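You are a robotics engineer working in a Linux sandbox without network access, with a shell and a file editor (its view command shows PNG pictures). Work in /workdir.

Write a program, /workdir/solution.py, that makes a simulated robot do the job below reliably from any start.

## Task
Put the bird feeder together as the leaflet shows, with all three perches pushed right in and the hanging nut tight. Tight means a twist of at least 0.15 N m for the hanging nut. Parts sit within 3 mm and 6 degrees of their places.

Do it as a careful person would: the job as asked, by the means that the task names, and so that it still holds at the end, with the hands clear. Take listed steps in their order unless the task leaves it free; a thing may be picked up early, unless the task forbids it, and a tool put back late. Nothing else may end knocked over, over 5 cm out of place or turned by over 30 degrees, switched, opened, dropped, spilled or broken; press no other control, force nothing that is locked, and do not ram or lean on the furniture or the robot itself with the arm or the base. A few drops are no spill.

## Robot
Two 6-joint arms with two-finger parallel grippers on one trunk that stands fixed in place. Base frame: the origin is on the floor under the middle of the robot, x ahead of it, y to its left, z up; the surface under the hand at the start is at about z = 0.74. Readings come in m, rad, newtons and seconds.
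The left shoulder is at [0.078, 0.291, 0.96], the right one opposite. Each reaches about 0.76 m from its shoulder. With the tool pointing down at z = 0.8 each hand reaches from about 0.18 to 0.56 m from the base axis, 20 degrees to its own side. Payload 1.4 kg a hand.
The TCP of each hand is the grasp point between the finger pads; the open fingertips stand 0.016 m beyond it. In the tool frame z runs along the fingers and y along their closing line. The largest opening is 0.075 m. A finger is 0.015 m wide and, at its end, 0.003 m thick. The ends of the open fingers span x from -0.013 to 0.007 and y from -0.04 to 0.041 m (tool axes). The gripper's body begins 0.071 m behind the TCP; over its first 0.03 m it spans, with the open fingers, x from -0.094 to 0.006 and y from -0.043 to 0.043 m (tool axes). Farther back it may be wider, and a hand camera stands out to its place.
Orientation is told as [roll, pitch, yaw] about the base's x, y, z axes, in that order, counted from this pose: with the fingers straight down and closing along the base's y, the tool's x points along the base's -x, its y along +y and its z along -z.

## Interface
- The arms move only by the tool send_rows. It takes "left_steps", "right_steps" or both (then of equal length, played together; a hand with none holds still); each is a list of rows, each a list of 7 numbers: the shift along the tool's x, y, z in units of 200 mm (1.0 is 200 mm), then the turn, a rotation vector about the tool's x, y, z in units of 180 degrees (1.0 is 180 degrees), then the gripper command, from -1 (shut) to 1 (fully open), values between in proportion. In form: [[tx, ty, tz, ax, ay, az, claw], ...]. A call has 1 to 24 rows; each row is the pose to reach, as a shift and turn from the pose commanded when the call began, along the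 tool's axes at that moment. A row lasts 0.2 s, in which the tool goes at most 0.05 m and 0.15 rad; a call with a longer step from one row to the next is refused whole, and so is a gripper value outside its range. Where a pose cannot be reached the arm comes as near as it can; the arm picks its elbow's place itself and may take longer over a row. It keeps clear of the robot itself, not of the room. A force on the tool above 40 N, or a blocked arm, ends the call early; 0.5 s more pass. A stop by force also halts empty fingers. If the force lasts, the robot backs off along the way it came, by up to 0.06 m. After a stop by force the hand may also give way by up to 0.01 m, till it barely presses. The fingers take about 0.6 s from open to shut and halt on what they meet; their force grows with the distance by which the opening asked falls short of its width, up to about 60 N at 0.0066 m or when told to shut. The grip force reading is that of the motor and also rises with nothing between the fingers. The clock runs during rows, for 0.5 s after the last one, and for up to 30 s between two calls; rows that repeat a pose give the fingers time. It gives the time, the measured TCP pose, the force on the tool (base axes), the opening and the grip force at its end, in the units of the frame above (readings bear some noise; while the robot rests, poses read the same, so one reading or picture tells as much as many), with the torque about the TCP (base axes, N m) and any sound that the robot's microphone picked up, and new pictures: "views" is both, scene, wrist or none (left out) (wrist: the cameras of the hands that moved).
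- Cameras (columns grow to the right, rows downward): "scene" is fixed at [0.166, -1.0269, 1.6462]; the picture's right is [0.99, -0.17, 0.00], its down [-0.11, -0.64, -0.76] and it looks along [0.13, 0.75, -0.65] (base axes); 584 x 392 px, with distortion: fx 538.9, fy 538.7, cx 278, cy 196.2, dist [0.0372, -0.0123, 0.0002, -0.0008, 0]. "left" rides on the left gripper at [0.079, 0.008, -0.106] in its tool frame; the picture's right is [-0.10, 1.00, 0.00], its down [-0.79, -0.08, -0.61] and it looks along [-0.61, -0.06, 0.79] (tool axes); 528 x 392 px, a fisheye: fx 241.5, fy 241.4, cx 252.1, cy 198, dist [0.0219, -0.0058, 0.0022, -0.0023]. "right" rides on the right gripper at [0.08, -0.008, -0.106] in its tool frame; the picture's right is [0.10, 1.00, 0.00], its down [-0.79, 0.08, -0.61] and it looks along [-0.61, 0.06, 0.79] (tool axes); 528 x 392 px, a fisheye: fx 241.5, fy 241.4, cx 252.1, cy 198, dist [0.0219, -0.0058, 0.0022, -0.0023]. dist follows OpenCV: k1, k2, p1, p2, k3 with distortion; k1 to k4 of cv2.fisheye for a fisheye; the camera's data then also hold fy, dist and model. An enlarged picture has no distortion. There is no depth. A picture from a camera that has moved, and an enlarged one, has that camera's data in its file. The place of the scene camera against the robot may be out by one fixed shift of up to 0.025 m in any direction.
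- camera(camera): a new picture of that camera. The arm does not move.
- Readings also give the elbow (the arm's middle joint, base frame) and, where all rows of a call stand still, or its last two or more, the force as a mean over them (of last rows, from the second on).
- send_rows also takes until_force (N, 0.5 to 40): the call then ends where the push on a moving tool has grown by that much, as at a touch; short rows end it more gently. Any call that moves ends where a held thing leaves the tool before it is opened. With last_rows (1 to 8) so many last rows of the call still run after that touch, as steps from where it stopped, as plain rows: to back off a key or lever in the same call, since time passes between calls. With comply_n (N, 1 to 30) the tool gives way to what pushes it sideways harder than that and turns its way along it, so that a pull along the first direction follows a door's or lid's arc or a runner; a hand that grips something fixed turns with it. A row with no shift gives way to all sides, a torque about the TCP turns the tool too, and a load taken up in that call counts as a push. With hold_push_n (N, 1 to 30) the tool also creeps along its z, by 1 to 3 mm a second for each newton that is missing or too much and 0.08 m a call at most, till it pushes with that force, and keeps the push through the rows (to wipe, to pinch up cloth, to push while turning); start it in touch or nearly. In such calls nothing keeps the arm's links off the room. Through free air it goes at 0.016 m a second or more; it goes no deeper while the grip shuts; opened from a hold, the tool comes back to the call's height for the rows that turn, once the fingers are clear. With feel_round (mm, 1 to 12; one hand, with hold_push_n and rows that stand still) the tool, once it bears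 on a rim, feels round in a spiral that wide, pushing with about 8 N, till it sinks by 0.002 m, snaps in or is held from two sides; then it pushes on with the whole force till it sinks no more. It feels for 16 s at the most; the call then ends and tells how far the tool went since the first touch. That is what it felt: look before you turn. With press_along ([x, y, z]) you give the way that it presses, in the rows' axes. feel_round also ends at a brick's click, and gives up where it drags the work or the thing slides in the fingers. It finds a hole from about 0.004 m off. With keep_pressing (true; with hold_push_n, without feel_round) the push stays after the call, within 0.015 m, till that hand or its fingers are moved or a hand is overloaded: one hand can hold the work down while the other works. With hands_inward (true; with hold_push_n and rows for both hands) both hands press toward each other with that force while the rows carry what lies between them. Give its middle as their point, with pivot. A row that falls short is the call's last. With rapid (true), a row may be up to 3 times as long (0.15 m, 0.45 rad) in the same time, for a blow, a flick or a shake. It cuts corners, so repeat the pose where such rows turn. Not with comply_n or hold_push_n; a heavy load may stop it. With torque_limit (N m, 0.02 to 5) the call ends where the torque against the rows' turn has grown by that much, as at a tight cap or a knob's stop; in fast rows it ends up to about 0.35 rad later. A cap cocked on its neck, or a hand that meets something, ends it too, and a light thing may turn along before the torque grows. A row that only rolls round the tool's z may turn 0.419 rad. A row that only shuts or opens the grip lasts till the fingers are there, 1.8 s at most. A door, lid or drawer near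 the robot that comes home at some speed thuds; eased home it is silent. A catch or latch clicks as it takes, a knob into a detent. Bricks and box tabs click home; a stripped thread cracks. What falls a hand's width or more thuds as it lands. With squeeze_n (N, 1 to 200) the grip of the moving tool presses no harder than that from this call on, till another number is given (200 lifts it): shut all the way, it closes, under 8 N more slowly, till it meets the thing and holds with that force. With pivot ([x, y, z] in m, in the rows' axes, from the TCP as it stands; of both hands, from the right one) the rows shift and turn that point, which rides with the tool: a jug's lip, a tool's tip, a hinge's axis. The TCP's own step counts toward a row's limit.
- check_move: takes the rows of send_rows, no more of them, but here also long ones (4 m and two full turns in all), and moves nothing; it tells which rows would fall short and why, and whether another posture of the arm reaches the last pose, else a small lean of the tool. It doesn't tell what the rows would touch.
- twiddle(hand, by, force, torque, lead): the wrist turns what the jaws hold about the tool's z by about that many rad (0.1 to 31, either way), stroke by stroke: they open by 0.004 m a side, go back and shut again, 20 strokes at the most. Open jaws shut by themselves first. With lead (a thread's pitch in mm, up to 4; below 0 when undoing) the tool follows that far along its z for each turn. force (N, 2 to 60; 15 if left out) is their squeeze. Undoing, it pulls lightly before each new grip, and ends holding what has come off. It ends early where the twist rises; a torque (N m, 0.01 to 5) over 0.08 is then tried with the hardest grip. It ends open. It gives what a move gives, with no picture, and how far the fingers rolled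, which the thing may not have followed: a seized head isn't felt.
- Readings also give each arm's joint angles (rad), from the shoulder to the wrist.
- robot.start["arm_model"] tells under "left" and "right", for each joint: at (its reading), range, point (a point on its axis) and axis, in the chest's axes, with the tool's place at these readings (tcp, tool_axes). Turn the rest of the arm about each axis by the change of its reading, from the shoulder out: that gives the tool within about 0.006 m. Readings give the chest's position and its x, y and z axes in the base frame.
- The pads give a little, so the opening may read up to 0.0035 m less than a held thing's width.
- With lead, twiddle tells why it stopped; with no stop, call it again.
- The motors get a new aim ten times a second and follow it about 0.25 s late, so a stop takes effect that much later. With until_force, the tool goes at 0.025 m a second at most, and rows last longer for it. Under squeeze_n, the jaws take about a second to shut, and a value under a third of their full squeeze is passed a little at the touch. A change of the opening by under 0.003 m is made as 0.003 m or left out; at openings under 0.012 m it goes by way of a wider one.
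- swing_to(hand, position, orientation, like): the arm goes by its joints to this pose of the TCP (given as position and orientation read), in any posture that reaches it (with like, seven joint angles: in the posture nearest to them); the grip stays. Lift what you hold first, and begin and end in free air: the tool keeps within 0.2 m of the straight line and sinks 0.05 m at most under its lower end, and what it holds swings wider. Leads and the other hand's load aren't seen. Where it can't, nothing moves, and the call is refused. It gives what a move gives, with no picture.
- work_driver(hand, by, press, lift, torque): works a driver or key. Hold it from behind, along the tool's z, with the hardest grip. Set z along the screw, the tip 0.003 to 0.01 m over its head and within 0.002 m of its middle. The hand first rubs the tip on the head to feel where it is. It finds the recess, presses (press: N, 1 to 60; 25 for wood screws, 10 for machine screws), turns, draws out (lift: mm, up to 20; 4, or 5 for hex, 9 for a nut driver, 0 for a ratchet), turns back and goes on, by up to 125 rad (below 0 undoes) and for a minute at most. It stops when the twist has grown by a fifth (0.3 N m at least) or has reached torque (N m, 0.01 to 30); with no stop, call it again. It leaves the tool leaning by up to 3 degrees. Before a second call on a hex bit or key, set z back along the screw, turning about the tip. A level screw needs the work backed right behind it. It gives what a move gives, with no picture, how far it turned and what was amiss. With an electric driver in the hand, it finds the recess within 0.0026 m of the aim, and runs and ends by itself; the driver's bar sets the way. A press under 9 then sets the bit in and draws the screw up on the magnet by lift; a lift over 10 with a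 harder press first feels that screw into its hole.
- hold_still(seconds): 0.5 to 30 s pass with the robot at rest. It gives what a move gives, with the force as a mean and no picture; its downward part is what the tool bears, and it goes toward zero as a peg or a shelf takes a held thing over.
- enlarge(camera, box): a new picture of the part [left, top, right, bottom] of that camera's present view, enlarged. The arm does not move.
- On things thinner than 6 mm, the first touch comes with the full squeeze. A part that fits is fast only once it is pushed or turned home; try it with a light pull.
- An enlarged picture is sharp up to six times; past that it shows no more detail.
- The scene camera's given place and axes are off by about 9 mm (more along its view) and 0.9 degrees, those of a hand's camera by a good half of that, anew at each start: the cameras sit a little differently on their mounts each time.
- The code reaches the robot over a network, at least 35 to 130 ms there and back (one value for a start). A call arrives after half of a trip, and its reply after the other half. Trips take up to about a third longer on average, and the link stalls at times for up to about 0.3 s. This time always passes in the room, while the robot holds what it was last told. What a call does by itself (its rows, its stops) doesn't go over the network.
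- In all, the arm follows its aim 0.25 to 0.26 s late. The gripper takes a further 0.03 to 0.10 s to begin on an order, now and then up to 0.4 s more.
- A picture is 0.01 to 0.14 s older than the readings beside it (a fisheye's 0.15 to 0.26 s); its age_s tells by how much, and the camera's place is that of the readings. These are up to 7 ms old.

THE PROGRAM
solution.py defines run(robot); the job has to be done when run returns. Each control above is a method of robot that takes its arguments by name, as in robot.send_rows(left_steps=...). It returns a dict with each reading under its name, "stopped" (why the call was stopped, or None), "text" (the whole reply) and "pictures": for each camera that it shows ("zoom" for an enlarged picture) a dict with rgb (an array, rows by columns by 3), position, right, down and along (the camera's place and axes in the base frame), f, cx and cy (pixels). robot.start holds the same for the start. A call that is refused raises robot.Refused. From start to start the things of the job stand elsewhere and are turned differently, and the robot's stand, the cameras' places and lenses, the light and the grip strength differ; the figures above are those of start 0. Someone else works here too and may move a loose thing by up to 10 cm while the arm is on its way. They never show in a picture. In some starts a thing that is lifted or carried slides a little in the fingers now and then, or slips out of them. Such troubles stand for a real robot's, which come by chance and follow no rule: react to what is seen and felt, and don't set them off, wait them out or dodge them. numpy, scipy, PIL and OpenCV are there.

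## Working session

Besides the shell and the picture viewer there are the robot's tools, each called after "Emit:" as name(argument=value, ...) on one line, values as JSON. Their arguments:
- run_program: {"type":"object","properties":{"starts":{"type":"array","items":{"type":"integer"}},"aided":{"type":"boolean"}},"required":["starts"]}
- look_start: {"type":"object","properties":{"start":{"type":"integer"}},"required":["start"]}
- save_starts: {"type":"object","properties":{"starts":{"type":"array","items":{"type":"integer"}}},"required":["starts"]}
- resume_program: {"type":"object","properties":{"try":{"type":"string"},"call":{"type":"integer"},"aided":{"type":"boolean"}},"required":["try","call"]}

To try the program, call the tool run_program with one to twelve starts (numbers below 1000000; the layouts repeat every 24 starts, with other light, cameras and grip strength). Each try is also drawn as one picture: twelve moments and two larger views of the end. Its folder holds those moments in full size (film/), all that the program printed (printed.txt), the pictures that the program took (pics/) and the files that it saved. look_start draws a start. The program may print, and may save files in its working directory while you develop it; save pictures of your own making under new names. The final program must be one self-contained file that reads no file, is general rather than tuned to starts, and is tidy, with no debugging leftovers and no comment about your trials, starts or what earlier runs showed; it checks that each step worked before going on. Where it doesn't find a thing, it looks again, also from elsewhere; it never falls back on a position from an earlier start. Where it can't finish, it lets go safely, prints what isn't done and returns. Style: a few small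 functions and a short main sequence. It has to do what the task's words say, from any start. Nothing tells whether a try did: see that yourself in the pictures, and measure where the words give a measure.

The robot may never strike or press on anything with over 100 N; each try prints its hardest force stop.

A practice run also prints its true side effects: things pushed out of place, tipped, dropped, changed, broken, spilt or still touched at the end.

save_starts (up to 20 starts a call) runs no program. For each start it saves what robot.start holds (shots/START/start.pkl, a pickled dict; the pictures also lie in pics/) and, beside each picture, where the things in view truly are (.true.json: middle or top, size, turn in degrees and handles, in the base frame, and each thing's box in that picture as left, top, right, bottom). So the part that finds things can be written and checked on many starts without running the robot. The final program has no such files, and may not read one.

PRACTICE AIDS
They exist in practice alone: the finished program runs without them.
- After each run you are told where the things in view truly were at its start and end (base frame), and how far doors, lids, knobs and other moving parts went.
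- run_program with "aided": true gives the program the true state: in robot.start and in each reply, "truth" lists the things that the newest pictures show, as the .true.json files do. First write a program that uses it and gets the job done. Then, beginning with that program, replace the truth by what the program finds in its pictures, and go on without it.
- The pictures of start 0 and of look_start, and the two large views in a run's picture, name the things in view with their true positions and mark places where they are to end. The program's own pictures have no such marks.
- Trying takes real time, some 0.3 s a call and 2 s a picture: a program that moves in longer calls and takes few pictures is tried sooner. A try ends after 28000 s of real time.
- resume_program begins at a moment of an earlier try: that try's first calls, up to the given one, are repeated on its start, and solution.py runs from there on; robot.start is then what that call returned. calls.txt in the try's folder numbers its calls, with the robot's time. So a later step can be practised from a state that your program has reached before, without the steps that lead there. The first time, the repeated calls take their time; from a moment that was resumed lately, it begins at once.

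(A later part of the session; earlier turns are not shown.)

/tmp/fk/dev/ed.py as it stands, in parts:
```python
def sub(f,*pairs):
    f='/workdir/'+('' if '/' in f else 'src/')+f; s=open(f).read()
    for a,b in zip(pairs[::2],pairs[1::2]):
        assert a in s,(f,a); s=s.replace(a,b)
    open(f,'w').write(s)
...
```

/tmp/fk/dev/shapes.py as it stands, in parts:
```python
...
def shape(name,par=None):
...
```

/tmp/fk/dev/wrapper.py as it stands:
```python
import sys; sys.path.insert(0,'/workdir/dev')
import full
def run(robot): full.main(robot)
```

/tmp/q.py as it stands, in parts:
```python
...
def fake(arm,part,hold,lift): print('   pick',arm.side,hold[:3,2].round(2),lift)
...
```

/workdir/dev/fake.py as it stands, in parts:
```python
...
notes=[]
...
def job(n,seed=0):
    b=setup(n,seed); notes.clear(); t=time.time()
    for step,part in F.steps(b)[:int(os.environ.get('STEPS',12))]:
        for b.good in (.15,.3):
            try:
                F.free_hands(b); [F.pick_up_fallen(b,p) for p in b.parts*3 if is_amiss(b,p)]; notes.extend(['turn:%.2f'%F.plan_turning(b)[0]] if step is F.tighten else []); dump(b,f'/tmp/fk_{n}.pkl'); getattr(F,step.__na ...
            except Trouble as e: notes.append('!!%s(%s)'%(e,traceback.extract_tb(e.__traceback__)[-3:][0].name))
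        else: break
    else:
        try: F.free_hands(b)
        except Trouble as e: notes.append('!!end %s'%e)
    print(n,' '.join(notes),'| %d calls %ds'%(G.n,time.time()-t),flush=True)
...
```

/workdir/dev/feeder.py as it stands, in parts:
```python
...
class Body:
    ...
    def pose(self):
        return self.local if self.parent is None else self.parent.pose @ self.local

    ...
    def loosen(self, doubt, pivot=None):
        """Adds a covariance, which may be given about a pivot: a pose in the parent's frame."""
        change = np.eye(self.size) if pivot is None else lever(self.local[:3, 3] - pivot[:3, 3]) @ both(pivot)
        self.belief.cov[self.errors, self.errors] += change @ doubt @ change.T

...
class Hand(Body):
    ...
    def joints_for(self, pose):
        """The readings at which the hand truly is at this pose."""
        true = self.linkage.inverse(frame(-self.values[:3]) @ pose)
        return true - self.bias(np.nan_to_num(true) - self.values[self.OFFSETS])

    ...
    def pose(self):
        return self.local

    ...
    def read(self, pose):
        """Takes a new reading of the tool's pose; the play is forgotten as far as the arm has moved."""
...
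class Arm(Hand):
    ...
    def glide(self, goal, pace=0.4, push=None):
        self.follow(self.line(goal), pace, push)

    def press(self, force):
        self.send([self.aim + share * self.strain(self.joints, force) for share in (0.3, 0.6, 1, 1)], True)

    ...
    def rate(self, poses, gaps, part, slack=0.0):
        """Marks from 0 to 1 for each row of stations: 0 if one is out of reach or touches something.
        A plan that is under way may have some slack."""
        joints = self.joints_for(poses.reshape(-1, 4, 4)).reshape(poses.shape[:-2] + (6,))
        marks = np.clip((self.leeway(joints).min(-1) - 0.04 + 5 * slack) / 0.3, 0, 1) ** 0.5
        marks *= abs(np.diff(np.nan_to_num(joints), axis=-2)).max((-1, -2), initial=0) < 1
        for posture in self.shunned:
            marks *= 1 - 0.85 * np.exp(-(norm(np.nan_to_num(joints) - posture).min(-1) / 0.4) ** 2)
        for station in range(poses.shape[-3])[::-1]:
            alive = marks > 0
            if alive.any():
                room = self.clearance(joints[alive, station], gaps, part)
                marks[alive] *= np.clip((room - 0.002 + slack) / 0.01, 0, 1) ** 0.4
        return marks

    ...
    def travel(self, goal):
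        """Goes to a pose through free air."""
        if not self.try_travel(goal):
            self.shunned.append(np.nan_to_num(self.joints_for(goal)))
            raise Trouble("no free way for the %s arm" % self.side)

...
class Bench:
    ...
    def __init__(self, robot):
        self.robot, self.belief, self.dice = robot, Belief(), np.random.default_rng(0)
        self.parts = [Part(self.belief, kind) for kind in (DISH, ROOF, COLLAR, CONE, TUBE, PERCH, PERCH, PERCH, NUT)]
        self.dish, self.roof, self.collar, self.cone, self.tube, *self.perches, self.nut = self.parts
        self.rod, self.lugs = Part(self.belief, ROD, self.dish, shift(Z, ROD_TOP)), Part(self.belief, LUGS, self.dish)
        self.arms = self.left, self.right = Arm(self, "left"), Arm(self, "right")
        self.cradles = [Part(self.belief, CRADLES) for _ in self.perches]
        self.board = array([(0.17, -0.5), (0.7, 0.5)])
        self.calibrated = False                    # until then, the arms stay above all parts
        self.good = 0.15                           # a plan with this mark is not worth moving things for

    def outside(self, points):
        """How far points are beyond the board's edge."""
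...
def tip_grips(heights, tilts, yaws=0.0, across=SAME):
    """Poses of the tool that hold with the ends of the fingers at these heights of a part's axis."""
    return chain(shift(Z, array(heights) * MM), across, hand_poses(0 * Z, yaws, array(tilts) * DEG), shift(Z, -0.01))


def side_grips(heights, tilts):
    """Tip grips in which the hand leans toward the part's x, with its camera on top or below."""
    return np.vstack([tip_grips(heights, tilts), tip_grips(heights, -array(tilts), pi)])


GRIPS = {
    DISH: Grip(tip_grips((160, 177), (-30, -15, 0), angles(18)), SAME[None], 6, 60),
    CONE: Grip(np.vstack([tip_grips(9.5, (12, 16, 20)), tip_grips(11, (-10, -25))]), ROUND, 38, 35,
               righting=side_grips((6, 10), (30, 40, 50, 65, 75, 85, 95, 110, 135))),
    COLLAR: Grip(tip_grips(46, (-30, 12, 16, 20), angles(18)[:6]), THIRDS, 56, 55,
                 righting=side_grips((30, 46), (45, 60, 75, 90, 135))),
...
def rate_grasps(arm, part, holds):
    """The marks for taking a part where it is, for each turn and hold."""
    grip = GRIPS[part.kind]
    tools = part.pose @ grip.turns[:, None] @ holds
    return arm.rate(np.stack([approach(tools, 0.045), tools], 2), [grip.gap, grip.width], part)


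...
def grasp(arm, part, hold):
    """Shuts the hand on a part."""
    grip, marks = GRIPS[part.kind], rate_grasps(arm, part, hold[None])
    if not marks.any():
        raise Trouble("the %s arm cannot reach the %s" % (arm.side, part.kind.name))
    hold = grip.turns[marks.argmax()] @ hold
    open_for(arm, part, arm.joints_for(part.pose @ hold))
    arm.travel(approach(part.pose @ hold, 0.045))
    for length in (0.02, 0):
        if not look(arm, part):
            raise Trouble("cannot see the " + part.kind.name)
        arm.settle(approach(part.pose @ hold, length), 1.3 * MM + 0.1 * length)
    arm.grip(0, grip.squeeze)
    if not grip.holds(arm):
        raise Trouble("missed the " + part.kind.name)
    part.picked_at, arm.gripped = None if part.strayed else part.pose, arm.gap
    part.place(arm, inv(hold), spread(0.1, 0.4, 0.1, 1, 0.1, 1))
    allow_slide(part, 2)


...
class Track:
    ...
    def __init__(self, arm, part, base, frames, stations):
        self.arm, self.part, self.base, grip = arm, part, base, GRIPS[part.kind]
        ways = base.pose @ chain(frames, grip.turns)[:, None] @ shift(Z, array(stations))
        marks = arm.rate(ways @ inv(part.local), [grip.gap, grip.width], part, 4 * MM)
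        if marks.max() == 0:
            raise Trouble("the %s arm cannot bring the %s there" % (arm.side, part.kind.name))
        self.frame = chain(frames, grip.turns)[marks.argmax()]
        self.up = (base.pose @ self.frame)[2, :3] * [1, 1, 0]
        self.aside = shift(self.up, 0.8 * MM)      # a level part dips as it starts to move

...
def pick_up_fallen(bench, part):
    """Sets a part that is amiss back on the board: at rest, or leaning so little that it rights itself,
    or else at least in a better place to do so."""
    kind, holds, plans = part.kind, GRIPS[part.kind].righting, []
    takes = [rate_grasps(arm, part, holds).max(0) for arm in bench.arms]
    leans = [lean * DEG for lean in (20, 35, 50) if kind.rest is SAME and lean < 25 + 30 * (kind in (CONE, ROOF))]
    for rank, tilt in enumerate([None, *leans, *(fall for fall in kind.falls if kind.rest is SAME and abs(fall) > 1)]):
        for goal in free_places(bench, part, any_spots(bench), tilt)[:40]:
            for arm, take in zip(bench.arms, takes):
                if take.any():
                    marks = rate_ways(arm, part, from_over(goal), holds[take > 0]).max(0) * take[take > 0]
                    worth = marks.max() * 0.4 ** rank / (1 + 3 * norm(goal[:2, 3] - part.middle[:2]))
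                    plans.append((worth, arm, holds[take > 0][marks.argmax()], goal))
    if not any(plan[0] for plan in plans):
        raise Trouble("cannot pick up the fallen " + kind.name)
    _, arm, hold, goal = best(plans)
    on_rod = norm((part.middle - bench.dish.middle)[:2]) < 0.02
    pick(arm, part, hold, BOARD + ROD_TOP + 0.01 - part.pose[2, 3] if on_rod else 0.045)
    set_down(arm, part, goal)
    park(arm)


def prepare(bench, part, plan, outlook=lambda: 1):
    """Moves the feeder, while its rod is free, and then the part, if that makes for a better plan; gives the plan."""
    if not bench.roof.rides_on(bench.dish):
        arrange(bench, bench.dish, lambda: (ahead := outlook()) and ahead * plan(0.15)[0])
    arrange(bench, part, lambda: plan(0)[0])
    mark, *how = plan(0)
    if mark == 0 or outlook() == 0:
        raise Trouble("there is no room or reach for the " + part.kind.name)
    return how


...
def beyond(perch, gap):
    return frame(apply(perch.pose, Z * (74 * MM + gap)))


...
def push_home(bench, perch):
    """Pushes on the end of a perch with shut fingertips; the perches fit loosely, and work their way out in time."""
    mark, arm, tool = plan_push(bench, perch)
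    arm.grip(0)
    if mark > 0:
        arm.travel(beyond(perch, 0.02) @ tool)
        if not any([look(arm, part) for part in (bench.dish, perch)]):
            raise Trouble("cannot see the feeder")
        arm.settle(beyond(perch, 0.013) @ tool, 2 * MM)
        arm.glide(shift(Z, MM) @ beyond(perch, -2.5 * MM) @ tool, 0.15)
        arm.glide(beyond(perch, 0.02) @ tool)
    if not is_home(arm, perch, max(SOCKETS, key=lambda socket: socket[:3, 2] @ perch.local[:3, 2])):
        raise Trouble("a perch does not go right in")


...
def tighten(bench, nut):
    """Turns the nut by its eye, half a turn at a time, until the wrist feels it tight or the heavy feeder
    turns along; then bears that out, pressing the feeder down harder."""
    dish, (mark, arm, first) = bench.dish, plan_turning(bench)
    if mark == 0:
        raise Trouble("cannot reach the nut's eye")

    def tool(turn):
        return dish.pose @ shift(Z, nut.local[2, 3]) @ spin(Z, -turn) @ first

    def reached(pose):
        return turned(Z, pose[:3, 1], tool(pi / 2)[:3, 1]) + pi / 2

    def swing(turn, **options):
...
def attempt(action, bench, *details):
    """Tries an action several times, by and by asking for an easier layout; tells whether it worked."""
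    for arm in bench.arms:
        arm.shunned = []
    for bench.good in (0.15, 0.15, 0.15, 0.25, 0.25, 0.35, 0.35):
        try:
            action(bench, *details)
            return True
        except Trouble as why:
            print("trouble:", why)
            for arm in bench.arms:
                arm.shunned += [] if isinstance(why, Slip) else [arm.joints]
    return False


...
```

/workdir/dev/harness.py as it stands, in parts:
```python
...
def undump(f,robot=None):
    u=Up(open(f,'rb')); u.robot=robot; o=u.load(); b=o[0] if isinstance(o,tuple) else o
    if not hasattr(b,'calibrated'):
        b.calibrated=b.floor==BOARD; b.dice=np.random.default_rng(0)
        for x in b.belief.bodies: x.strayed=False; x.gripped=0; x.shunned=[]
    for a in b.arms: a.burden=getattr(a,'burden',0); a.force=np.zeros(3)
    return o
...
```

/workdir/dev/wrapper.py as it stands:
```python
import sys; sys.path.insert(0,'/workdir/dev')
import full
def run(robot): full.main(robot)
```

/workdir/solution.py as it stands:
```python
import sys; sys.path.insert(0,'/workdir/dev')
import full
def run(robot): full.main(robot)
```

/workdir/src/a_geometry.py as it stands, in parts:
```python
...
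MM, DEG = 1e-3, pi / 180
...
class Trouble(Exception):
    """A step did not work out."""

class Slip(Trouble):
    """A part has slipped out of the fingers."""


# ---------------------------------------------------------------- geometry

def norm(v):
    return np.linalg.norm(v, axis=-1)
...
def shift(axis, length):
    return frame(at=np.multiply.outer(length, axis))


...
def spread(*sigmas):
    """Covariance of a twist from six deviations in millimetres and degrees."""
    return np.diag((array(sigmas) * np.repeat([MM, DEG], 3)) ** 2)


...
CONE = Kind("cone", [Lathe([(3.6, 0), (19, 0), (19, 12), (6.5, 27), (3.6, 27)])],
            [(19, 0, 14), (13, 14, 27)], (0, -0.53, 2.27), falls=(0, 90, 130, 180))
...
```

```bash
cd /workdir; python3 - <<'E'
import sys; sys.path.insert(0,'dev')
from ed import *
sub('a_geometry.py','''class Slip(Trouble):
    """A part has slipped out of the fingers."""
''','''class Slip(Trouble):
    """A part has slipped out of the fingers."""


class Cramped(Trouble):
    """No plan has the room or the reach that it needs."""
''')
sub('d_arm.py','''        joints = self.joints_for(poses.reshape(-1, 4, 4)).reshape(poses.shape[:-2] + (6,))
''','''        slack += self.bench.slack
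        joints = self.joints_for(poses.reshape(-1, 4, 4)).reshape(poses.shape[:-2] + (6,))
''','''        self.good = 0.15                           # a plan with this mark is not worth moving things for
''','''        self.good = 0.15                           # a plan with this mark is not worth moving things for
        self.slack = 0.0                           # by so much plans may eat into the room to spare
''')
sub('f_handle.py','raise Trouble("the %s arm cannot reach the %s"','raise Cramped("the %s arm cannot reach the %s"',
'raise Trouble("the %s arm cannot bring','raise Cramped("the %s arm cannot bring',
'raise Trouble("cannot pick up the fallen','raise Cramped("cannot pick up the fallen',
'raise Trouble("there is no room','raise Cramped("there is no room',
'''               righting=side_grips((6, 10), (30, 40, 50, 65, 75, 85, 95, 110, 135))),''',
'''               righting=[*side_grips((6, 10), (30, 40, 50, 65, 75, 85, 95, 110, 135)), *tip_grips(12, (25, 40, 50))]),''')
sub('g_perch.py','raise Trouble("cannot reach the nut','raise Cramped("cannot reach the nut',
'''        arm.travel(beyond(perch, 0.02) @ tool)
        if not any''','''        arm.travel(beyond(perch, 0.02) @ tool)
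        perch.loosen(spread(0, 0, 2, 0, 0, 0), perch.local)
        if not any''',
'''        arm.glide(shift(Z, MM) @ beyond(perch, -2.5 * MM) @ tool, 0.15)
''','''        arm.glide(shift(Z, MM) @ beyond(perch, -1.5 * MM) @ tool, 0.15)
        arm.press(-2.5 * perch.pose[:3, 2])
''')
sub('h_job.py','''    """Tries an action several times, by and by asking for an easier layout; tells whether it worked."""
    for arm in bench.arms:
        arm.shunned = []
''','''    """Tries an action several times, by and by asking for an easier layout, and where it was cramped
    with less room to spare; tells whether it worked."""
    bench.slack, bench.left.shunned, bench.right.shunned = 0.0, [], []
''','''            print("trouble:", why)
''','''            print("trouble:", why)
            bench.slack = min(bench.slack + 1.5 * MM * isinstance(why, Cramped), 3 * MM)
''')
s=open('dev/harness.py').read()
s=s.replace("    for a in b.arms: a.burden=","    b.slack=getattr(b,'slack',0.)\n    for a in b.arms: a.burden=")
open('dev/harness.py','w').write(s)
s=open('dev/fake.py').read()
s=s.replace("        for b.good in (.15,.3):\n","        b.slack=0.\n        for b.good in (.15,.15,.3):\n").replace("except Trouble as e: notes.append('!!%s(%s)'","except Trouble as e: b.slack+=.0015*isinstance(e,Cramped); notes.append('!!%s(%s)'")
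open('dev/fake.py','w').write(s)
E
python3 build.py; grep -n "cradles.append\|class Kind" -A3 dev/feeder.py | head -8; cat > /tmp/t3.py <<'E'
import sys,re; sys.path.insert(0,'/workdir/dev')
from harness import *
b,n,_=undump('runs/081_start46/ck_end.pkl')
part=b.cone
for arm in b.arms: arm.shunned=[]
g=GRIPS[CONE]
for b.slack in (0,.0015,.003):
  for arm in b.arms:
    m=rate_grasps(arm,part,g.righting); print(arm.side,m.max(0))
E
python3 /tmp/t3.py; (STEPS=1 timeout 500 python3 dev/fake.py 46 70 94 118 142 166 35 59 83 107 131 &  STEPS=1 timeout 500 python3 dev/fake.py 36 60 84 108 132 38 62 86 43 67 91; wait) | cut -c1-200
```

```text
209:class Kind:
210-    """What is known of a part: its drawing, cylinders round it, how its colour stands out from grey,
211-    its pose at rest, the tilts at which it may lie after a fall, the turn after which it repeats,
212-    the height at which its drawing is cut off, and the radius in pixels up to which that is true to it."""
left [0.   0.   0.   0.   0.   0.   0.   0.   0.   0.   0.   0.   0.   0.   0.   0.   0.   0.   0.   0.   0.   0.   0.   0.   0.   0.   0.   0.   0.   0.   0.   0.   0.   0.   0.   0.   0.   0.   0.   0.   0.   0.   0.26
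 0.27]
right [0.   0.   0.   0.   0.   0.   0.   0.   0.   0.   0.   0.   0.   0.   0.   0.   0.   0.   0.   0.   0.   0.   0.   0.   0.   0.   0.   0.   0.   0.   0.   0.   0.   0.   0.   0.   0.   0.   0.   0.   0.   0.   0.3
 0.14]
left [0.   0.   0.   0.   0.   0.   0.   0.   0.   0.   0.   0.   0.   0.   0.   0.   0.   0.   0.   0.   0.   0.   0.   0.   0.   0.   0.   0.   0.   0.   0.   0.   0.   0.   0.   0.   0.   0.   0.   0.   0.   0.   0.49
 0.52]
right [0.   0.   0.   0.   0.   0.   0.   0.   0.   0.   0.   0.   0.   0.   0.   0.2  0.   0.   0.   0.   0.   0.   0.   0.   0.   0.   0.   0.   0.   0.   0.   0.   0.   0.   0.   0.   0.   0.   0.   0.   0.   0.   0.52
 0.48]
left [0.   0.   0.   0.   0.   0.   0.   0.   0.   0.   0.   0.   0.   0.   0.   0.44 0.42 0.   0.   0.   0.   0.   0.   0.   0.   0.   0.   0.   0.   0.   0.   0.   0.   0.   0.   0.   0.   0.   0.   0.   0.   0.   0.65
 0.65]
right [0.   0.   0.   0.   0.   0.   0.   0.   0.   0.   0.   0.   0.   0.   0.   0.49 0.43 0.   0.   0.   0.   0.   0.   0.   0.   0.   0.   0.   0.   0.   0.   0.   0.   0.   0.   0.   0.   0.   0.   0.   0.   0.   0.66
 0.62]
22 [cone>0.24,0.23] con:L0.33 | 38 calls 7s
12 [cone>0.25,-0.06] con:R0.41 | 43 calls 9s
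22 [cone>0.24,0.23] con:L0.30 | 38 calls 7s
12 [cone>0.24,-0.06] con:R0.41 | 43 calls 8s
22 [cone>0.25,0.23] con:L0.31 | 44 calls 8s
12 [cone>0.24,-0.06] con:R0.32 | 36 calls 6s
12 [cone>0.33,-0.16] con:R0.36 | 38 calls 4s
22 [cone>0.25,0.23] con:L0.31 | 42 calls 7s
12 [cone>0.24,-0.06] con:L0.41 | 42 calls 7s
22 [cone>0.26,0.25] con:L0.39 | 41 calls 8s
14 [tube>0.35,0.09] con:L0.24 | 42 calls 6s
22 [cone>0.27,0.25] con:L0.38 | 41 calls 8s
14 [tube>0.36,0.12] con:L0.30 | 45 calls 7s
11 [cone>0.22,0.23] con:L0.37 | 41 calls 8s
14 [tube>0.36,0.12] con:L0.30 | 45 calls 8s
19 con:L0.32 | 26 calls 1s
19 con:L0.38 | 28 calls 1s
19 con:L0.27 | 28 calls 2s
11 [cone>0.24,0.23] con:L0.37 | 42 calls 10s
11 [cone>0.23,0.23] con:L0.40 | 41 calls 9s
11 [cone>0.22,0.23] con:L0.37 | 44 calls 6s
11 [cone>0.24,0.23] con:L0.33 | 44 calls 7s
```

```bash
cd /workdir; cp dev/wrapper.py solution.py; df -h /workdir | tail -1; du -sh runs
```

```text
/dev/vda        252G  6.6G   75G   9% /
5.1G	runs
```

Emit:
run_program(starts=[96,97,98,100,102,105,106,110,114,117,118,111], aided=true)

```text
start 96: the program ran to its end; ended at 1401 s after 793 calls; force stops 0; side effects: none; picture: runs/082_start96/film.png
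truly, at the start (base frame, m): feeder dish middle [0.334, 0.093, 0.84], turned 38.0 degrees; seed cone middle [0.229, -0.104, 0.762], turned -49.0 degrees; port collar middle [0.272, 0.285, 0.778], turned 141.0 degrees; perch middle [0.317, -0.204, 0.763], turned -89.0 degrees; perch middle [0.318, -0.264, 0.763], turned -89.0 degrees; perch middle [0.32, -0.324, 0.763], turned -89.0 degrees; seed tube middle [0.397, 0.308, 0.791], turned 46.0 degrees; feeder roof middle [0.456, -0.24, 0.765], turned -60.0 degrees; hanging nut middle [0.481, -0.41, 0.758], turned 156.0 degrees; bird feeder parts board middle [0.381, -0.032, 0.751], turned -89.0 degrees
truly, at the end (base frame, m): feeder dish middle [0.353, -0.043, 0.84], turned 80.0 degrees; seed cone middle [0.353, -0.044, 0.776], turned 39.0 degrees; port collar middle [0.361, -0.044, 0.792], turned 80.0 degrees; perch middle [0.33, 0.021, 0.785], turned -159.0 degrees; perch middle [0.419, -0.055, 0.785], turned 76.0 degrees; perch middle [0.31, -0.095, 0.785], turned -40.0 degrees; seed tube middle [0.352, -0.043, 0.855], turned -43.0 degrees; feeder roof middle [0.353, -0.043, 0.905], turned -70.0 degrees; hanging nut middle [0.353, -0.043, 0.943], turned 48.0 degrees; bird feeder parts board middle [0.381, -0.033, 0.751], turned -89.0 degrees
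126 trouble: the right arm did not get there

start 97: the program ran to its end; ended at 1284 s after 716 calls; force stops 0; side effects: none; picture: runs/082_start97/film.png
truly, at the start (base frame, m): feeder dish middle [0.445, 0.035, 0.84], turned 92.0 degrees; seed cone middle [0.521, 0.261, 0.762], turned 98.0 degrees; port collar middle [0.415, 0.224, 0.778], turned -116.0 degrees; perch middle [0.324, -0.116, 0.763], turned -90.0 degrees; perch middle [0.323, -0.176, 0.763], turned -90.0 degrees; perch middle [0.323, -0.236, 0.763], turned -90.0 degrees; seed tube middle [0.415, 0.416, 0.791], turned 126.0 degrees; feeder roof middle [0.243, 0.026, 0.765], turned -159.0 degrees; hanging nut middle [0.449, -0.235, 0.758], turned 139.0 degrees; bird feeder parts board middle [0.393, 0.053, 0.751], turned -90.0 degrees; bird feeder leaflet middle [0.703, 0.128, 0.873], turned -84.0 degrees
truly, at the end (base frame, m): feeder dish middle [0.457, 0.271, 0.84], turned 157.0 degrees; port collar middle [0.46, 0.278, 0.792], turned 157.0 degrees; perch middle [0.39, 0.261, 0.785], turned -83.0 degrees; perch middle [0.497, 0.216, 0.785], turned 33.0 degrees; perch middle [0.484, 0.332, 0.785], turned 153.0 degrees; seed tube middle [0.458, 0.27, 0.855], turned 153.0 degrees; feeder roof middle [0.458, 0.27, 0.905], turned -121.0 degrees; hanging nut middle [0.457, 0.271, 0.943], turned 112.0 degrees; sponge middle [0.535, -0.605, 0.896]; coffee bean beaker middle [0.39, -0.7, 0.92], turned 90.0 degrees; bird feeder parts board middle [0.393, 0.053, 0.751], turned -90.0 degrees

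start 98: the program ran to its end; ended at 1226 s after 691 calls; force stops 0; side effects: none; picture: runs/082_start98/film.png
truly, at the start (base frame, m): feeder dish middle [0.351, 0.061, 0.84], turned -124.0 degrees; seed cone middle [0.548, 0.143, 0.762], turned 55.0 degrees; port collar middle [0.549, 0.227, 0.778], turned 9.0 degrees; perch middle [0.367, -0.169, 0.763], turned -89.0 degrees; perch middle [0.368, -0.229, 0.763], turned -89.0 degrees; perch middle [0.369, -0.289, 0.763], turned -89.0 degrees; seed tube middle [0.302, 0.217, 0.791], turned -70.0 degrees; feeder roof middle [0.545, -0.154, 0.765], turned -75.0 degrees; hanging nut middle [0.406, -0.332, 0.758], turned -70.0 degrees; bird feeder parts board middle [0.431, 0.003, 0.751], turned -89.0 degrees
truly, at the end (base frame, m): feeder dish middle [0.334, -0.025, 0.84], turned 69.0 degrees; seed cone middle [0.334, -0.025, 0.776], turned 73.0 degrees; port collar middle [0.333, -0.016, 0.792], turned -172.0 degrees; perch middle [0.324, 0.042, 0.785], turned -170.0 degrees; perch middle [0.397, -0.049, 0.785], turned 70.0 degrees; perch middle [0.282, -0.066, 0.785], turned -50.0 degrees; seed tube middle [0.334, -0.024, 0.855], turned -52.0 degrees; feeder roof middle [0.334, -0.025, 0.905], turned -10.0 degrees; hanging nut middle [0.334, -0.025, 0.943], turned 138.0 degrees; bird feeder parts board middle [0.431, 0.003, 0.751], turned -89.0 degrees; sponge middle [0.585, -0.655, 0.896]; coffee bean beaker middle [0.44, -0.75, 0.92], turned 90.0 degrees
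485 trouble: the nut slipped out

start 100: the program ran to its end; ended at 1195 s after 729 calls; force stops 0; side effects: none; picture: runs/082_start100/film.png
truly, at the start (base frame, m): feeder dish middle [0.375, -0.027, 0.84], turned -86.0 degrees; seed cone middle [0.451, 0.106, 0.762], turned 5.0 degrees; port collar middle [0.463, 0.255, 0.778], turned 120.0 degrees; perch middle [0.321, -0.165, 0.763], turned -90.0 degrees; perch middle [0.321, -0.225, 0.763], turned -90.0 degrees; perch middle [0.321, -0.285, 0.763], turned -90.0 degrees; seed tube middle [0.225, 0.12, 0.791], turned -85.0 degrees; feeder roof middle [0.509, -0.179, 0.765], turned -97.0 degrees; hanging nut middle [0.391, -0.305, 0.758], turned -34.0 degrees; bird feeder parts board middle [0.39, 0.005, 0.751], turned -90.0 degrees; bird feeder leaflet middle [0.696, 0.06, 0.873], turned -88.0 degrees
truly, at the end (base frame, m): feeder dish middle [0.395, 0.145, 0.84], turned -84.0 degrees; port collar middle [0.387, 0.144, 0.792], turned -84.0 degrees; perch middle [0.436, 0.091, 0.785], turned 36.0 degrees; perch middle [0.423, 0.206, 0.785], turned 160.0 degrees; perch middle [0.329, 0.138, 0.785], turned -81.0 degrees; seed tube middle [0.395, 0.145, 0.855], turned 159.0 degrees; feeder roof middle [0.395, 0.145, 0.905], turned -12.0 degrees; hanging nut middle [0.395, 0.145, 0.943], turned 166.0 degrees; sponge middle [0.535, -0.655, 0.896]; bird feeder parts board middle [0.39, 0.005, 0.751], turned -90.0 degrees; coffee bean beaker middle [0.39, -0.75, 0.92], turned 90.0 degrees

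start 102: the program ran to its end; ended at 1428 s after 820 calls; force stops 0; side effects: none; picture: runs/082_start102/film.png
truly, at the start (base frame, m): feeder dish middle [0.339, -0.093, 0.84], turned 172.0 degrees; seed cone middle [0.291, 0.03, 0.762], turned 116.0 degrees; port collar middle [0.44, 0.383, 0.778], turned -85.0 degrees; perch middle [0.373, -0.197, 0.763], turned -89.0 degrees; perch middle [0.374, -0.257, 0.763], turned -89.0 degrees; perch middle [0.375, -0.317, 0.763], turned -89.0 degrees; seed tube middle [0.502, 0.249, 0.791], turned 160.0 degrees; feeder roof middle [0.549, -0.188, 0.765], turned -8.0 degrees; hanging nut middle [0.454, -0.334, 0.758], turned 55.0 degrees; bird feeder parts board middle [0.439, -0.026, 0.751], turned -89.0 degrees; coffee bean beaker middle [0.44, -0.8, 0.92], turned 90.0 degrees; sponge middle [0.585, -0.705, 0.896]
truly, at the end (base frame, m): feeder dish middle [0.315, -0.038, 0.84], turned 55.0 degrees; port collar middle [0.307, -0.042, 0.792], turned -65.0 degrees; perch middle [0.37, -0.076, 0.785], turned 56.0 degrees; perch middle [0.32, 0.029, 0.785], turned -175.0 degrees; perch middle [0.254, -0.066, 0.785], turned -67.0 degrees; seed tube middle [0.314, -0.039, 0.855], turned 30.0 degrees; feeder roof middle [0.314, -0.039, 0.905], turned -23.0 degrees; hanging nut middle [0.315, -0.038, 0.943], turned 103.0 degrees; bird feeder parts board middle [0.439, -0.026, 0.751], turned -89.0 degrees
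411 trouble: the tube slipped out
534 trouble: the nut slipped out

start 105: the program ran to its end; ended at 1379 s after 779 calls; force stops 0; side effects: none; picture: runs/082_start105/film.png
truly, at the start (base frame, m): feeder dish middle [0.296, 0.043, 0.84], turned 131.0 degrees; seed cone middle [0.241, 0.199, 0.762], turned -175.0 degrees; port collar middle [0.27, 0.307, 0.778], turned 85.0 degrees; perch middle [0.308, -0.151, 0.763], turned -90.0 degrees; perch middle [0.309, -0.211, 0.763], turned -90.0 degrees; perch middle [0.309, -0.271, 0.763], turned -90.0 degrees; seed tube middle [0.372, 0.2, 0.791], turned -163.0 degrees; feeder roof middle [0.461, -0.164, 0.765], turned -109.0 degrees; hanging nut middle [0.42, -0.306, 0.758], turned -112.0 degrees; bird feeder parts board middle [0.376, 0.019, 0.751], turned -90.0 degrees
truly, at the end (base frame, m): feeder dish middle [0.347, -0.041, 0.84], turned 27.0 degrees; port collar middle [0.339, -0.041, 0.792], turned -93.0 degrees; perch middle [0.385, 0.015, 0.785], turned 151.0 degrees; perch middle [0.378, -0.101, 0.785], turned 28.0 degrees; perch middle [0.28, -0.037, 0.785], turned -95.0 degrees; seed tube middle [0.347, -0.041, 0.855], turned 12.0 degrees; feeder roof middle [0.346, -0.041, 0.905], turned -136.0 degrees; hanging nut middle [0.347, -0.041, 0.943], turned 12.0 degrees; bird feeder parts board middle [0.376, 0.019, 0.751], turned -90.0 degrees; sponge middle [0.535, -0.655, 0.896]; coffee bean beaker middle [0.39, -0.75, 0.92], turned 90.0 degrees
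87 trouble: cannot see the cone
464 trouble: the dish slipped out
723 trouble: cannot see the feeder

start 106: the program ran to its end; ended at 1432 s after 810 calls; force stops 0; side effects: none; picture: runs/082_start106/film.png
truly, at the start (base frame, m): feeder dish middle [0.296, -0.017, 0.84], turned -62.0 degrees; seed cone middle [0.309, 0.268, 0.762], turned -158.0 degrees; port collar middle [0.485, 0.246, 0.778], turned -96.0 degrees; perch middle [0.325, -0.212, 0.763], turned -90.0 degrees; perch middle [0.325, -0.272, 0.763], turned -90.0 degrees; perch middle [0.325, -0.332, 0.763], turned -90.0 degrees; seed tube middle [0.472, 0.077, 0.791], turned 94.0 degrees; feeder roof middle [0.468, -0.202, 0.765], turned -17.0 degrees; hanging nut middle [0.437, -0.437, 0.758], turned 173.0 degrees; bird feeder parts board middle [0.395, -0.042, 0.751], turned -90.0 degrees
truly, at the end (base frame, m): feeder dish middle [0.393, 0.172, 0.84], turned -137.0 degrees; port collar middle [0.401, 0.174, 0.792], turned 103.0 degrees; perch middle [0.458, 0.187, 0.785], turned 103.0 degrees; perch middle [0.347, 0.222, 0.785], turned -139.0 degrees; perch middle [0.372, 0.108, 0.785], turned -19.0 degrees; seed tube middle [0.392, 0.172, 0.855], turned 8.0 degrees; feeder roof middle [0.393, 0.172, 0.905], turned 10.0 degrees; hanging nut middle [0.393, 0.172, 0.943], turned 143.0 degrees; bird feeder parts board middle [0.395, -0.042, 0.751], turned -90.0 degrees
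136 trouble: cannot see the collar
191 trouble: the collar is not in its place
213 trouble: the left arm did not get there
214 trouble: no free way for the left arm
215 trouble: no free way for the left arm
216 trouble: no free way for the left arm

start 110: the program ran to its end; ended at 1418 s after 796 calls; force stops 0; side effects: none; picture: runs/082_start110/film.png
truly, at the start (base frame, m): feeder dish middle [0.511, 0.084, 0.84], turned 113.0 degrees; seed cone middle [0.372, 0.009, 0.762], turned -27.0 degrees; port collar middle [0.484, 0.429, 0.778], turned -168.0 degrees; perch middle [0.421, -0.115, 0.763], turned -90.0 degrees; perch middle [0.421, -0.175, 0.763], turned -90.0 degrees; perch middle [0.421, -0.235, 0.763], turned -90.0 degrees; seed tube middle [0.301, 0.114, 0.788], turned -61.0 degrees; feeder roof middle [0.524, -0.358, 0.765], turned -94.0 degrees; hanging nut middle [0.526, -0.254, 0.758], turned 16.0 degrees; bird feeder parts board middle [0.49, 0.055, 0.751], turned -90.0 degrees; coffee bean beaker middle [0.49, -0.7, 0.92], turned 90.0 degrees; sponge middle [0.635, -0.605, 0.896]
truly, at the end (base frame, m): feeder dish middle [0.379, 0.124, 0.84], turned 146.0 degrees; port collar middle [0.382, 0.116, 0.792], turned 26.0 degrees; perch middle [0.409, 0.064, 0.785], turned 26.0 degrees; perch middle [0.311, 0.128, 0.785], turned -94.0 degrees; perch middle [0.415, 0.18, 0.785], turned 157.0 degrees; seed tube middle [0.379, 0.123, 0.855], turned -67.0 degrees; feeder roof middle [0.379, 0.123, 0.905], turned -37.0 degrees; hanging nut middle [0.379, 0.124, 0.943], turned 150.0 degrees; coffee bean beaker middle [0.49, -0.7, 0.92], turned 90.0 degrees; bird feeder parts board middle [0.49, 0.055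, 0.751], turned -90.0 degrees; sponge middle [0.635, -0.605, 0.896]

start 114: the program ran to its end; ended at 1304 s after 789 calls; force stops 0; side effects: none; picture: runs/082_start114/film.png
truly, at the start (base frame, m): feeder dish middle [0.457, 0.011, 0.84], turned -89.0 degrees; seed cone middle [0.574, 0.124, 0.762], turned 51.0 degrees; port collar middle [0.551, 0.276, 0.778], turned -162.0 degrees; perch middle [0.371, -0.161, 0.763], turned -89.0 degrees; perch middle [0.372, -0.221, 0.763], turned -89.0 degrees; perch middle [0.373, -0.281, 0.763], turned -89.0 degrees; seed tube middle [0.441, 0.35, 0.791], turned 40.0 degrees; feeder roof middle [0.286, -0.011, 0.765], turned -144.0 degrees; hanging nut middle [0.448, -0.384, 0.758], turned 67.0 degrees; bird feeder parts board middle [0.437, 0.011, 0.751], turned -89.0 degrees
truly, at the end (base frame, m): feeder dish middle [0.365, 0.121, 0.84], turned 150.0 degrees; port collar middle [0.357, 0.121, 0.792], turned -90.0 degrees; perch middle [0.298, 0.12, 0.785], turned -88.0 degrees; perch middle [0.399, 0.064, 0.785], turned 32.0 degrees; seed tube middle [0.365, 0.121, 0.855], turned -60.0 degrees; feeder roof middle [0.365, 0.121, 0.905], turned -146.0 degrees; hanging nut middle [0.365, 0.121, 0.943], turned 54.0 degrees; bird feeder parts board middle [0.437, 0.011, 0.751], turned -89.0 degrees; sponge middle [0.585, -0.655, 0.896]; coffee bean beaker middle [0.44, -0.75, 0.92], turned 90.0 degrees

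start 117: the program ran to its end; ended at 1333 s after 756 calls; force stops 0; side effects: none; picture: runs/082_start117/film.png
truly, at the start (base frame, m): feeder dish middle [0.409, 0.036, 0.84], turned 76.0 degrees; seed cone middle [0.376, 0.285, 0.762], turned 6.0 degrees; port collar middle [0.429, 0.387, 0.778], turned 83.0 degrees; perch middle [0.375, -0.118, 0.763], turned -89.0 degrees; perch middle [0.376, -0.178, 0.763], turned -89.0 degrees; perch middle [0.377, -0.238, 0.763], turned -89.0 degrees; seed tube middle [0.279, 0.285, 0.791], turned 148.0 degrees; feeder roof middle [0.616, -0.273, 0.765], turned 159.0 degrees; hanging nut middle [0.516, -0.334, 0.758], turned 106.0 degrees; bird feeder parts board middle [0.44, 0.053, 0.751], turned -89.0 degrees
truly, at the end (base frame, m): feeder dish middle [0.343, 0.031, 0.84], turned -23.0 degrees; port collar middle [0.337, 0.038, 0.792], turned -143.0 degrees; perch middle [0.302, 0.084, 0.785], turned -141.0 degrees; perch middle [0.41, 0.04, 0.784], turned 99.0 degrees; perch middle [0.316, -0.031, 0.785], turned -24.0 degrees; seed tube middle [0.343, 0.031, 0.855], turned 55.0 degrees; feeder roof middle [0.343, 0.03, 0.905], turned 146.0 degrees; hanging nut middle [0.343, 0.031, 0.943], turned 52.0 degrees; bird feeder parts board middle [0.441, 0.053, 0.751], turned -89.0 degrees; sponge middle [0.585, -0.605, 0.896]; coffee bean beaker middle [0.44, -0.7, 0.92], turned 90.0 degrees

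start 118: the program ran to its end; ended at 1363 s after 771 calls; force stops 0; side effects: none; picture: runs/082_start118/film.png
truly, at the start (base frame, m): feeder dish middle [0.339, -0.063, 0.84], turned 82.0 degrees; seed cone middle [0.212, 0.014, 0.76], turned 100.0 degrees; port collar middle [0.496, 0.055, 0.778], turned 115.0 degrees; perch middle [0.321, -0.265, 0.763], turned -90.0 degrees; perch middle [0.321, -0.325, 0.763], turned -90.0 degrees; perch middle [0.321, -0.385, 0.763], turned -90.0 degrees; seed tube middle [0.468, 0.177, 0.791], turned 33.0 degrees; feeder roof middle [0.456, -0.315, 0.765], turned 41.0 degrees; hanging nut middle [0.381, -0.425, 0.758], turned -79.0 degrees; bird feeder parts board middle [0.39, -0.095, 0.751], turned -90.0 degrees; bird feeder leaflet middle [0.694, 0.003, 0.873], turned -87.0 degrees
truly, at the end (base frame, m): feeder dish middle [0.337, 0.122, 0.84], turned -74.0 degrees; port collar middle [0.328, 0.12, 0.792], turned -74.0 degrees; perch middle [0.353, 0.187, 0.785], turned 173.0 degrees; perch middle [0.272, 0.105, 0.785], turned -70.0 degrees; perch middle [0.384, 0.075, 0.785], turned 42.0 degrees; seed tube middle [0.336, 0.122, 0.855], turned 28.0 degrees; feeder roof middle [0.337, 0.122, 0.905], turned 56.0 degrees; hanging nut middle [0.337, 0.122, 0.943], turned 151.0 degrees; bird feeder parts board middle [0.39, -0.095, 0.751], turned -90.0 degrees
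104 trouble: cannot see the cone

start 111: the program ran to its end; ended at 1310 s after 719 calls; force stops 0; side effects: none; picture: runs/082_start111/film.png
truly, at the start (base frame, m): feeder dish middle [0.308, 0.05, 0.84], turned -149.0 degrees; seed cone middle [0.349, 0.195, 0.762], turned 143.0 degrees; port collar middle [0.255, 0.396, 0.778], turned -104.0 degrees; perch middle [0.261, -0.15, 0.763], turned -90.0 degrees; perch middle [0.261, -0.21, 0.763], turned -90.0 degrees; perch middle [0.262, -0.27, 0.763], turned -90.0 degrees; seed tube middle [0.377, 0.405, 0.791], turned 144.0 degrees; feeder roof middle [0.38, -0.227, 0.765], turned -166.0 degrees; hanging nut middle [0.42, -0.369, 0.758], turned 162.0 degrees; bird feeder parts board middle [0.328, 0.021, 0.751], turned -90.0 degrees; bird feeder leaflet middle [0.653, -0.008, 0.873], turned -79.0 degrees
truly, at the end (base frame, m): feeder dish middle [0.369, 0.021, 0.84], turned 83.0 degrees; port collar middle [0.364, 0.015, 0.792], turned -37.0 degrees; perch middle [0.436, 0.015, 0.785], turned 83.0 degrees; perch middle [0.342, 0.084, 0.785], turned -152.0 degrees; perch middle [0.329, -0.032, 0.785], turned -40.0 degrees; seed tube middle [0.369, 0.022, 0.855], turned -22.0 degrees; feeder roof middle [0.368, 0.022, 0.905], turned -64.0 degrees; hanging nut middle [0.369, 0.021, 0.943], turned 141.0 degrees; sponge middle [0.485, -0.655, 0.896]; bird feeder parts board middle [0.328, 0.021, 0.751], turned -90.0 degrees; coffee bean beaker middle [0.34, -0.75, 0.92], turned 90.0 degrees
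```

```bash
cd /workdir; for r in runs/082_*; do echo $r $(grep 'perch out' $r/log.txt | awk '{printf "%s ",$5}') '|' $(grep -c 'sink failed' $r/log.txt) $(grep END $r/log.txt | awk '{print $4}') $(grep truth $r/log.txt | tail -1 | grep -o "'perc', [0-9.]*" | cut -d' ' -f2); done; awk '$1>=128 && $1<=232' runs/082_start106/log.txt | cut -c1-230 | grep -v 'sink want' | head -120
```

```text
runs/082_start100 0.0 0.8 0.6 0.7 -0.9 0.7 | 2 2260s 67.8 67.1 66.4
runs/082_start102 1.0 0.6 0.5 0.4 0.5 0.5 | 7 2660s 66.9 67.2 67.1
runs/082_start105 0.3 0.5 0.6 -0.3 -0.0 0.0 | 0 2545s 67.7 67.5 67.1
runs/082_start106 0.1 1.0 0.4 0.3 -0.0 0.3 | 1 2647s 66.7 67.9 67.4
runs/082_start110 0.2 0.5 0.8 0.1 0.3 1.1 | 0 2578s 67.1 68.1 66.6
runs/082_start111 0.4 0.5 0.7 0.2 0.4 0.0 | 6 2936s 67.3 68.5 66.4
runs/082_start114 0.9 0.7 1.0 0.1 0.5 0.5 | 16 2394s 66.7 67.0 66.4
runs/082_start117 0.7 0.8 0.8 -1.7 1.2 0.4 | 1 2507s 67.0 67.6 67.6
runs/082_start118 0.4 0.9 0.8 0.3 0.5 0.3 | 0 2540s 66.9 67.2 66.5
runs/082_start96 0.3 0.2 0.5 -0.1 0.4 -0.1 | 0 2691s 68.0 67.1 67.5
runs/082_start97 0.5 0.8 0.6 0.4 0.4 0.4 | 2 2398s 67.7 68.0 66.7
runs/082_start98 0.4 0.4 0.3 0.2 0.7 0.5 | 0 2390s 67.7 67.4 66.2
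 128  231.2 see R perch ok agree 0.94 chi 0.6 size 131 [0.1 0.1 0.1 0.  0.  0. ] 0.2s
 129  231.2 see R nut ok agree 0.84 chi 5.6 size 76 [-0.5  0.2 -0.1 -0.2 -1.  -0.3] 1.4s
 129  231.2 > sweep []
 129  231.2 > plan collar left 0.53 1s
 129  231.2 > find_lugs 
 131  239.5 see L dish ok agree 0.83 chi 2.5 size 200 [-1.5 -0.8  0.8 -0.1  0.3  0. ] 2.6s
 132  239.5 see L lugs ok agree 0.84 chi 0.3 size 194 vs 0.43 [-0.1  0.1  0.1 -0.   0.1 -0.3] 3.2s
 132  239.5 > grasp left collar
 135  247.6 see L collar NO agree 0.08 chi 28.3 size 200 [-5.1 -4.2 -0.7 -0.2  0.3 -0.3] 3.9s
 136  247.6 see L collar NO agree 0.12 chi 4.4 size 139 vs 0.09 [-5.5 -9.5  4.8  0.2 -0.8 -6.2] 7.8s
 136  247.6 !! trouble: cannot see the collar
 136  247.6    at [('attempt', 2029), ('do_step', 2020), ('stack', 1891), ('pick', 1540), ('grasp', 1523)]
 138  257.6 see R dish ok agree 0.75 chi 0.3 size 109 [ 0.1  0.2 -0.   0.  -0.   0. ] 0.7s
 139  257.6 see R roof ok agree 0.93 chi 0.8 size 176 [ 0.8  0.5 -1.1  0.   0.   0. ] 0.3s
 140  257.6 see L collar NO agree 0.12 chi 9.3 size 156 [ 1.5 -4.3  1.6 -0.3 -0.2 -0.3] 0.9s
 141  257.6 see L collar NO agree 0.18 chi 4.5 size 150 vs 0.10 [-12.1 -18.8  -1.9  -0.1   0.5 -10.5] 7.3s
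 142  257.6 see R collar NO agree 0.09 chi 1.5 size 60 [ 1.6 -0.5  0.  -0.  -0.  -0.1] 0.6s
 143  257.6 see R collar ok agree 0.58 chi 20.9 size 60 vs 0.56 [-66.5 -14.2 -15.2  -0.8   1.4  -0.1] 5.9s
 144  257.6 see L tube ok agree 0.86 chi 1.9 size 80 [-1.2  0.  -2.1  0.1  0.2 -0. ] 0.3s
 145  257.6 see R perch ok agree 0.95 chi 10.7 size 122 [ 6.3  3.9  2.2  0.2 -0.8  0.1] 0.3s
 146  257.6 see R perch ok agree 0.95 chi 0.9 size 134 [-0.2 -0.4  1.1 -0.1 -0.1  0.1] 0.5s
 147  257.6 see R perch ok agree 0.94 chi 0.3 size 130 [-0.1  0.   0.4  0.  -0.   0.1] 0.5s
 148  257.6 see R nut ok agree 0.92 chi 3.9 size 77 [-0.3 -0.1 -0.8  0.  -0.8 -0.3] 2.1s
 148  257.6 > sweep []
 148  257.6 > plan collar left 0.55 1s
 148  257.6 > find_lugs 
 150  274.0 see L dish ok agree 0.84 chi 1.6 size 200 [-1.  -0.5  0.6 -0.1  0.2  0.1] 1.3s
 151  274.0 see L lugs ok agree 0.82 chi 0.5 size 197 vs 0.81 [-0.2  0.1  0.  -0.1  0.1 -0.1] 3.5s
 151  274.0 > grasp left collar
 154  281.8 see L collar ok agree 0.61 chi 8.2 size 200 [-1.1 -3.9 -2.5 -0.1  0.2  0.5] 1.4s
 156  284.5 see L collar ok agree 0.62 chi 4.2 size 200 [ 0.2  0.2 -1.9 -0.  -0.1 -0.1] 1.3s
 158  289.1    grip l 0.0553 [-0.7, -0.6, 0.5]
 161  291.9 see L collar ok agree 0.60 chi 8.2 size 200 [ 0.2 -1.   1.1  0.3 -0.4  7.6] 2.8s
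 163  296.6 see L dish ok agree 0.93 chi 2.1 size 200 [-0.6 -0.9  1.6 -0.2  0.1  0.1] 1.4s
 164  296.6 see L rod ok agree 0.85 chi 0.3 size 112 [ 0.1  0.1  0.1 -0.  -0.   0. ] 0.4s
 167  302.9 see L collar ok agree 0.58 chi 1.0 size 200 [ 0.1  0.2  0.   0.2 -0.1 -1.4] 2.0s
 168  307.6 > enter 
 171  310.2 see L collar ok agree 0.62 chi 7.0 size 200 [-0.2 -0.4  0.4 -0.4  0.2  3.6] 1.8s
 172  310.2 see L dish ok agree 0.91 chi 5.2 size 200 [ 0.8 -0.4  1.2 -0.3 -0.3 -0.2] 1.9s
 178  318.7    sink from [-0.6  0.2 29.  -1.6  0.4  0.5] doubt 0.66
 181  322.3 > let_go 
 183  325.6 > confirm 
 184  325.6 see L dish ok agree 0.94 chi 1.7 size 200 [ 0.6 -0.4  0.7 -0.2 -0.1 -0. ] 2.2s
 185  325.6 see L collar NO agree 0.34 chi 18.5 size 200 [-0.7  0.  -8.8 -0.6  0.1  1.6] 2.8s
 186  325.6 see L collar NO agree 0.43 chi 4.6 size 186 [-1.4 -3.2 -9.3 -4.3  1.2 -0.5] 3.0s
 190  335.4 see L dish ok agree 0.87 chi 3.5 size 200 [-0.  -1.   1.6 -0.1 -0.   0. ] 1.9s
 191  335.4 see L collar ok agree 0.58 chi 14.5 size 199 [-1.5 -0.2  0.  -0.2  0.6 10.5] 3.9s
 191  335.4 !! trouble: the collar is not in its place
 191  335.4    at [('attempt', 2029), ('do_step', 2020), ('stack', 1908), ('check_seat', 1795)]
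 194  343.6 see R dish ok agree 0.76 chi 1.5 size 109 [-0.4 -0.3  0.9  0.1  0.   0. ] 0.8s
 195  343.6 see R roof ok agree 0.93 chi 1.5 size 176 [ 0.8  0.5 -0.7  0.  -0.   0. ] 1.0s
 196  343.6 see R collar ok agree 0.55 chi 3.9 size 93 [-0.9 -0.3  0.7 -0.  -0.1 -0.2] 2.3s
 197  343.6 see L tube ok agree 0.87 chi 2.7 size 80 [-1.3  0.1 -2.5  0.1  0.3 -0. ] 0.9s
 198  343.6 see R perch ok agree 0.95 chi 1.0 size 123 [ 0.1 -0.1 -0.2  0.1 -0.   0.1] 0.7s
 199  343.6 see R perch ok agree 0.95 chi 0.6 size 135 [ 0.2 -0.1 -0.2 -0.   0.   0. ] 0.7s
 200  343.6 see R perch ok agree 0.95 chi 0.1 size 130 [ 0.1  0.  -0.1 -0.  -0.   0. ] 0.9s
 201  343.6 see R nut ok agree 0.93 chi 2.3 size 76 [-0.2  0.1  0.1 -0.1 -0.7 -0.2] 1.7s
 201  343.6 > sweep []
 201  343.6 > pick_up_fallen collar [0.3, -0.016, 0.792] [0.01 0.   1.  ]
 201  343.6 > grasp left collar
 205  359.6 see L collar NO agree 0.50 chi 11.1 size 200 [-1.1 -0.9  0.4  0.2 -0.3 -1.3] 3.6s
 206  359.6 see L collar ok agree 0.80 chi 0.4 size 125 vs 0.76 [-1.2 -1.   0.4  0.1 -0.1 -3.4] 11.7s
 209  372.6 see L collar ok agree 0.84 chi 5.3 size 200 [ 0.  -0.2  0.8 -0.6 -0.3  0. ] 2.5s
 212  378.3    grip l 0.0555 [1.1, 1.3, 1.6]
 213  380.7   reply send_rows None ['left hand out of reach, approached as far as the arm can: row 9 (row 9: joint 4 at its end (1 is at the shoulder); short by 0.016 m and 0.0 rad)']
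 213  380.7 !! trouble: the left arm did not get there
 213  380.7    at [('attempt', 2029), ('do_step', 2019), ('pick_up_fallen', 1704), ('pick', 1542), ('settle', 878), ('follow', 837), ('<genexpr>', 837), ('send', 808)]
 214  380.7 see L dish ok agree 0.86 chi 5.9 size 200 [-1.2  0.1  1.4 -0.   0.1  0. ] 2.4s
 214  380.7 > sweep []
 214  380.7 > set_down left collar [[0.0, 0.0, 1.0], [0.47, 0.33, 0.75]]
 214  380.7 !! trouble: no free way for the left arm
 214  380.7    at [('attempt', 2029), ('do_step', 2015), ('free_hands', 1993), ('set_down', 1630), ('travel', 1016)]
 215  380.7 see L dish ok agree 0.87 chi 1.6 size 200 [-0.   0.2  0.2 -0.  -0.   0. ] 0.6s
 215  380.7 > sweep []
 215  380.7 > set_down left collar [[0.0, 0.0, 1.0], [0.32, 0.18, 0.75]]
 215  380.7 !! trouble: no free way for the left arm
 215  380.7    at [('attempt', 2029), ('do_step', 2015), ('free_hands', 1993), ('set_down', 1630), ('travel', 1016)]
 216  380.7 see L dish ok agree 0.87 chi 0.3 size 200 [ 0.1 -0.   0.  -0.  -0.   0. ] 1.0s
 216  380.7 > sweep []
 216  380.7 > set_down left collar [[0.0, 0.0, 1.0], [0.38, 0.08, 0.75]]
 216  380.7 !! trouble: no free way for the left arm
 216  380.7    at [('attempt', 2029), ('do_step', 2015), ('free_hands', 1993), ('set_down', 1630), ('travel', 1016)]
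 217  380.7 see L dish ok agree 0.87 chi 0.1 size 200 [ 0.  -0.1  0.  -0.  -0.  -0. ] 1.2s
 217  380.7 > sweep []
 217  380.7 > set_down left collar [[0.0, 0.0, 1.0], [0.44, -0.07, 0.75]]
 220  422.3 see L collar ok agree 0.87 chi 1.6 size 200 [ 0.2  0.8  2.8 -1.3  0.2  0.8] 2.9s
 223  427.5 > let_go 
 227  433.4 see L collar ok agree 0.92 chi 1.7 size 149 [-1.9 -0.5  0.4 -0.2  0.3 -0.2] 1.7s
 229  439.1 see R dish ok agree 0.75 chi 0.2 size 109 [-0.  -0.1  0.3  0.  -0.   0. ] 1.5s
 230  439.1 see R roof ok agree 0.93 chi 1.7 size 176 [ 0.7  0.5 -0.6  0.1  0.   0. ] 0.9s
 231  439.1 see R collar ok agree 0.90 chi 3.3 size 155 [ 1.4  0.8  0.3 -0.1  0.1  0.4] 2.1s
 232  439.1 see L tube ok agree 0.86 chi 4.5 size 80 [-0.9  1.6 -2.8  0.3  0.2  0. ] 1.0s
```

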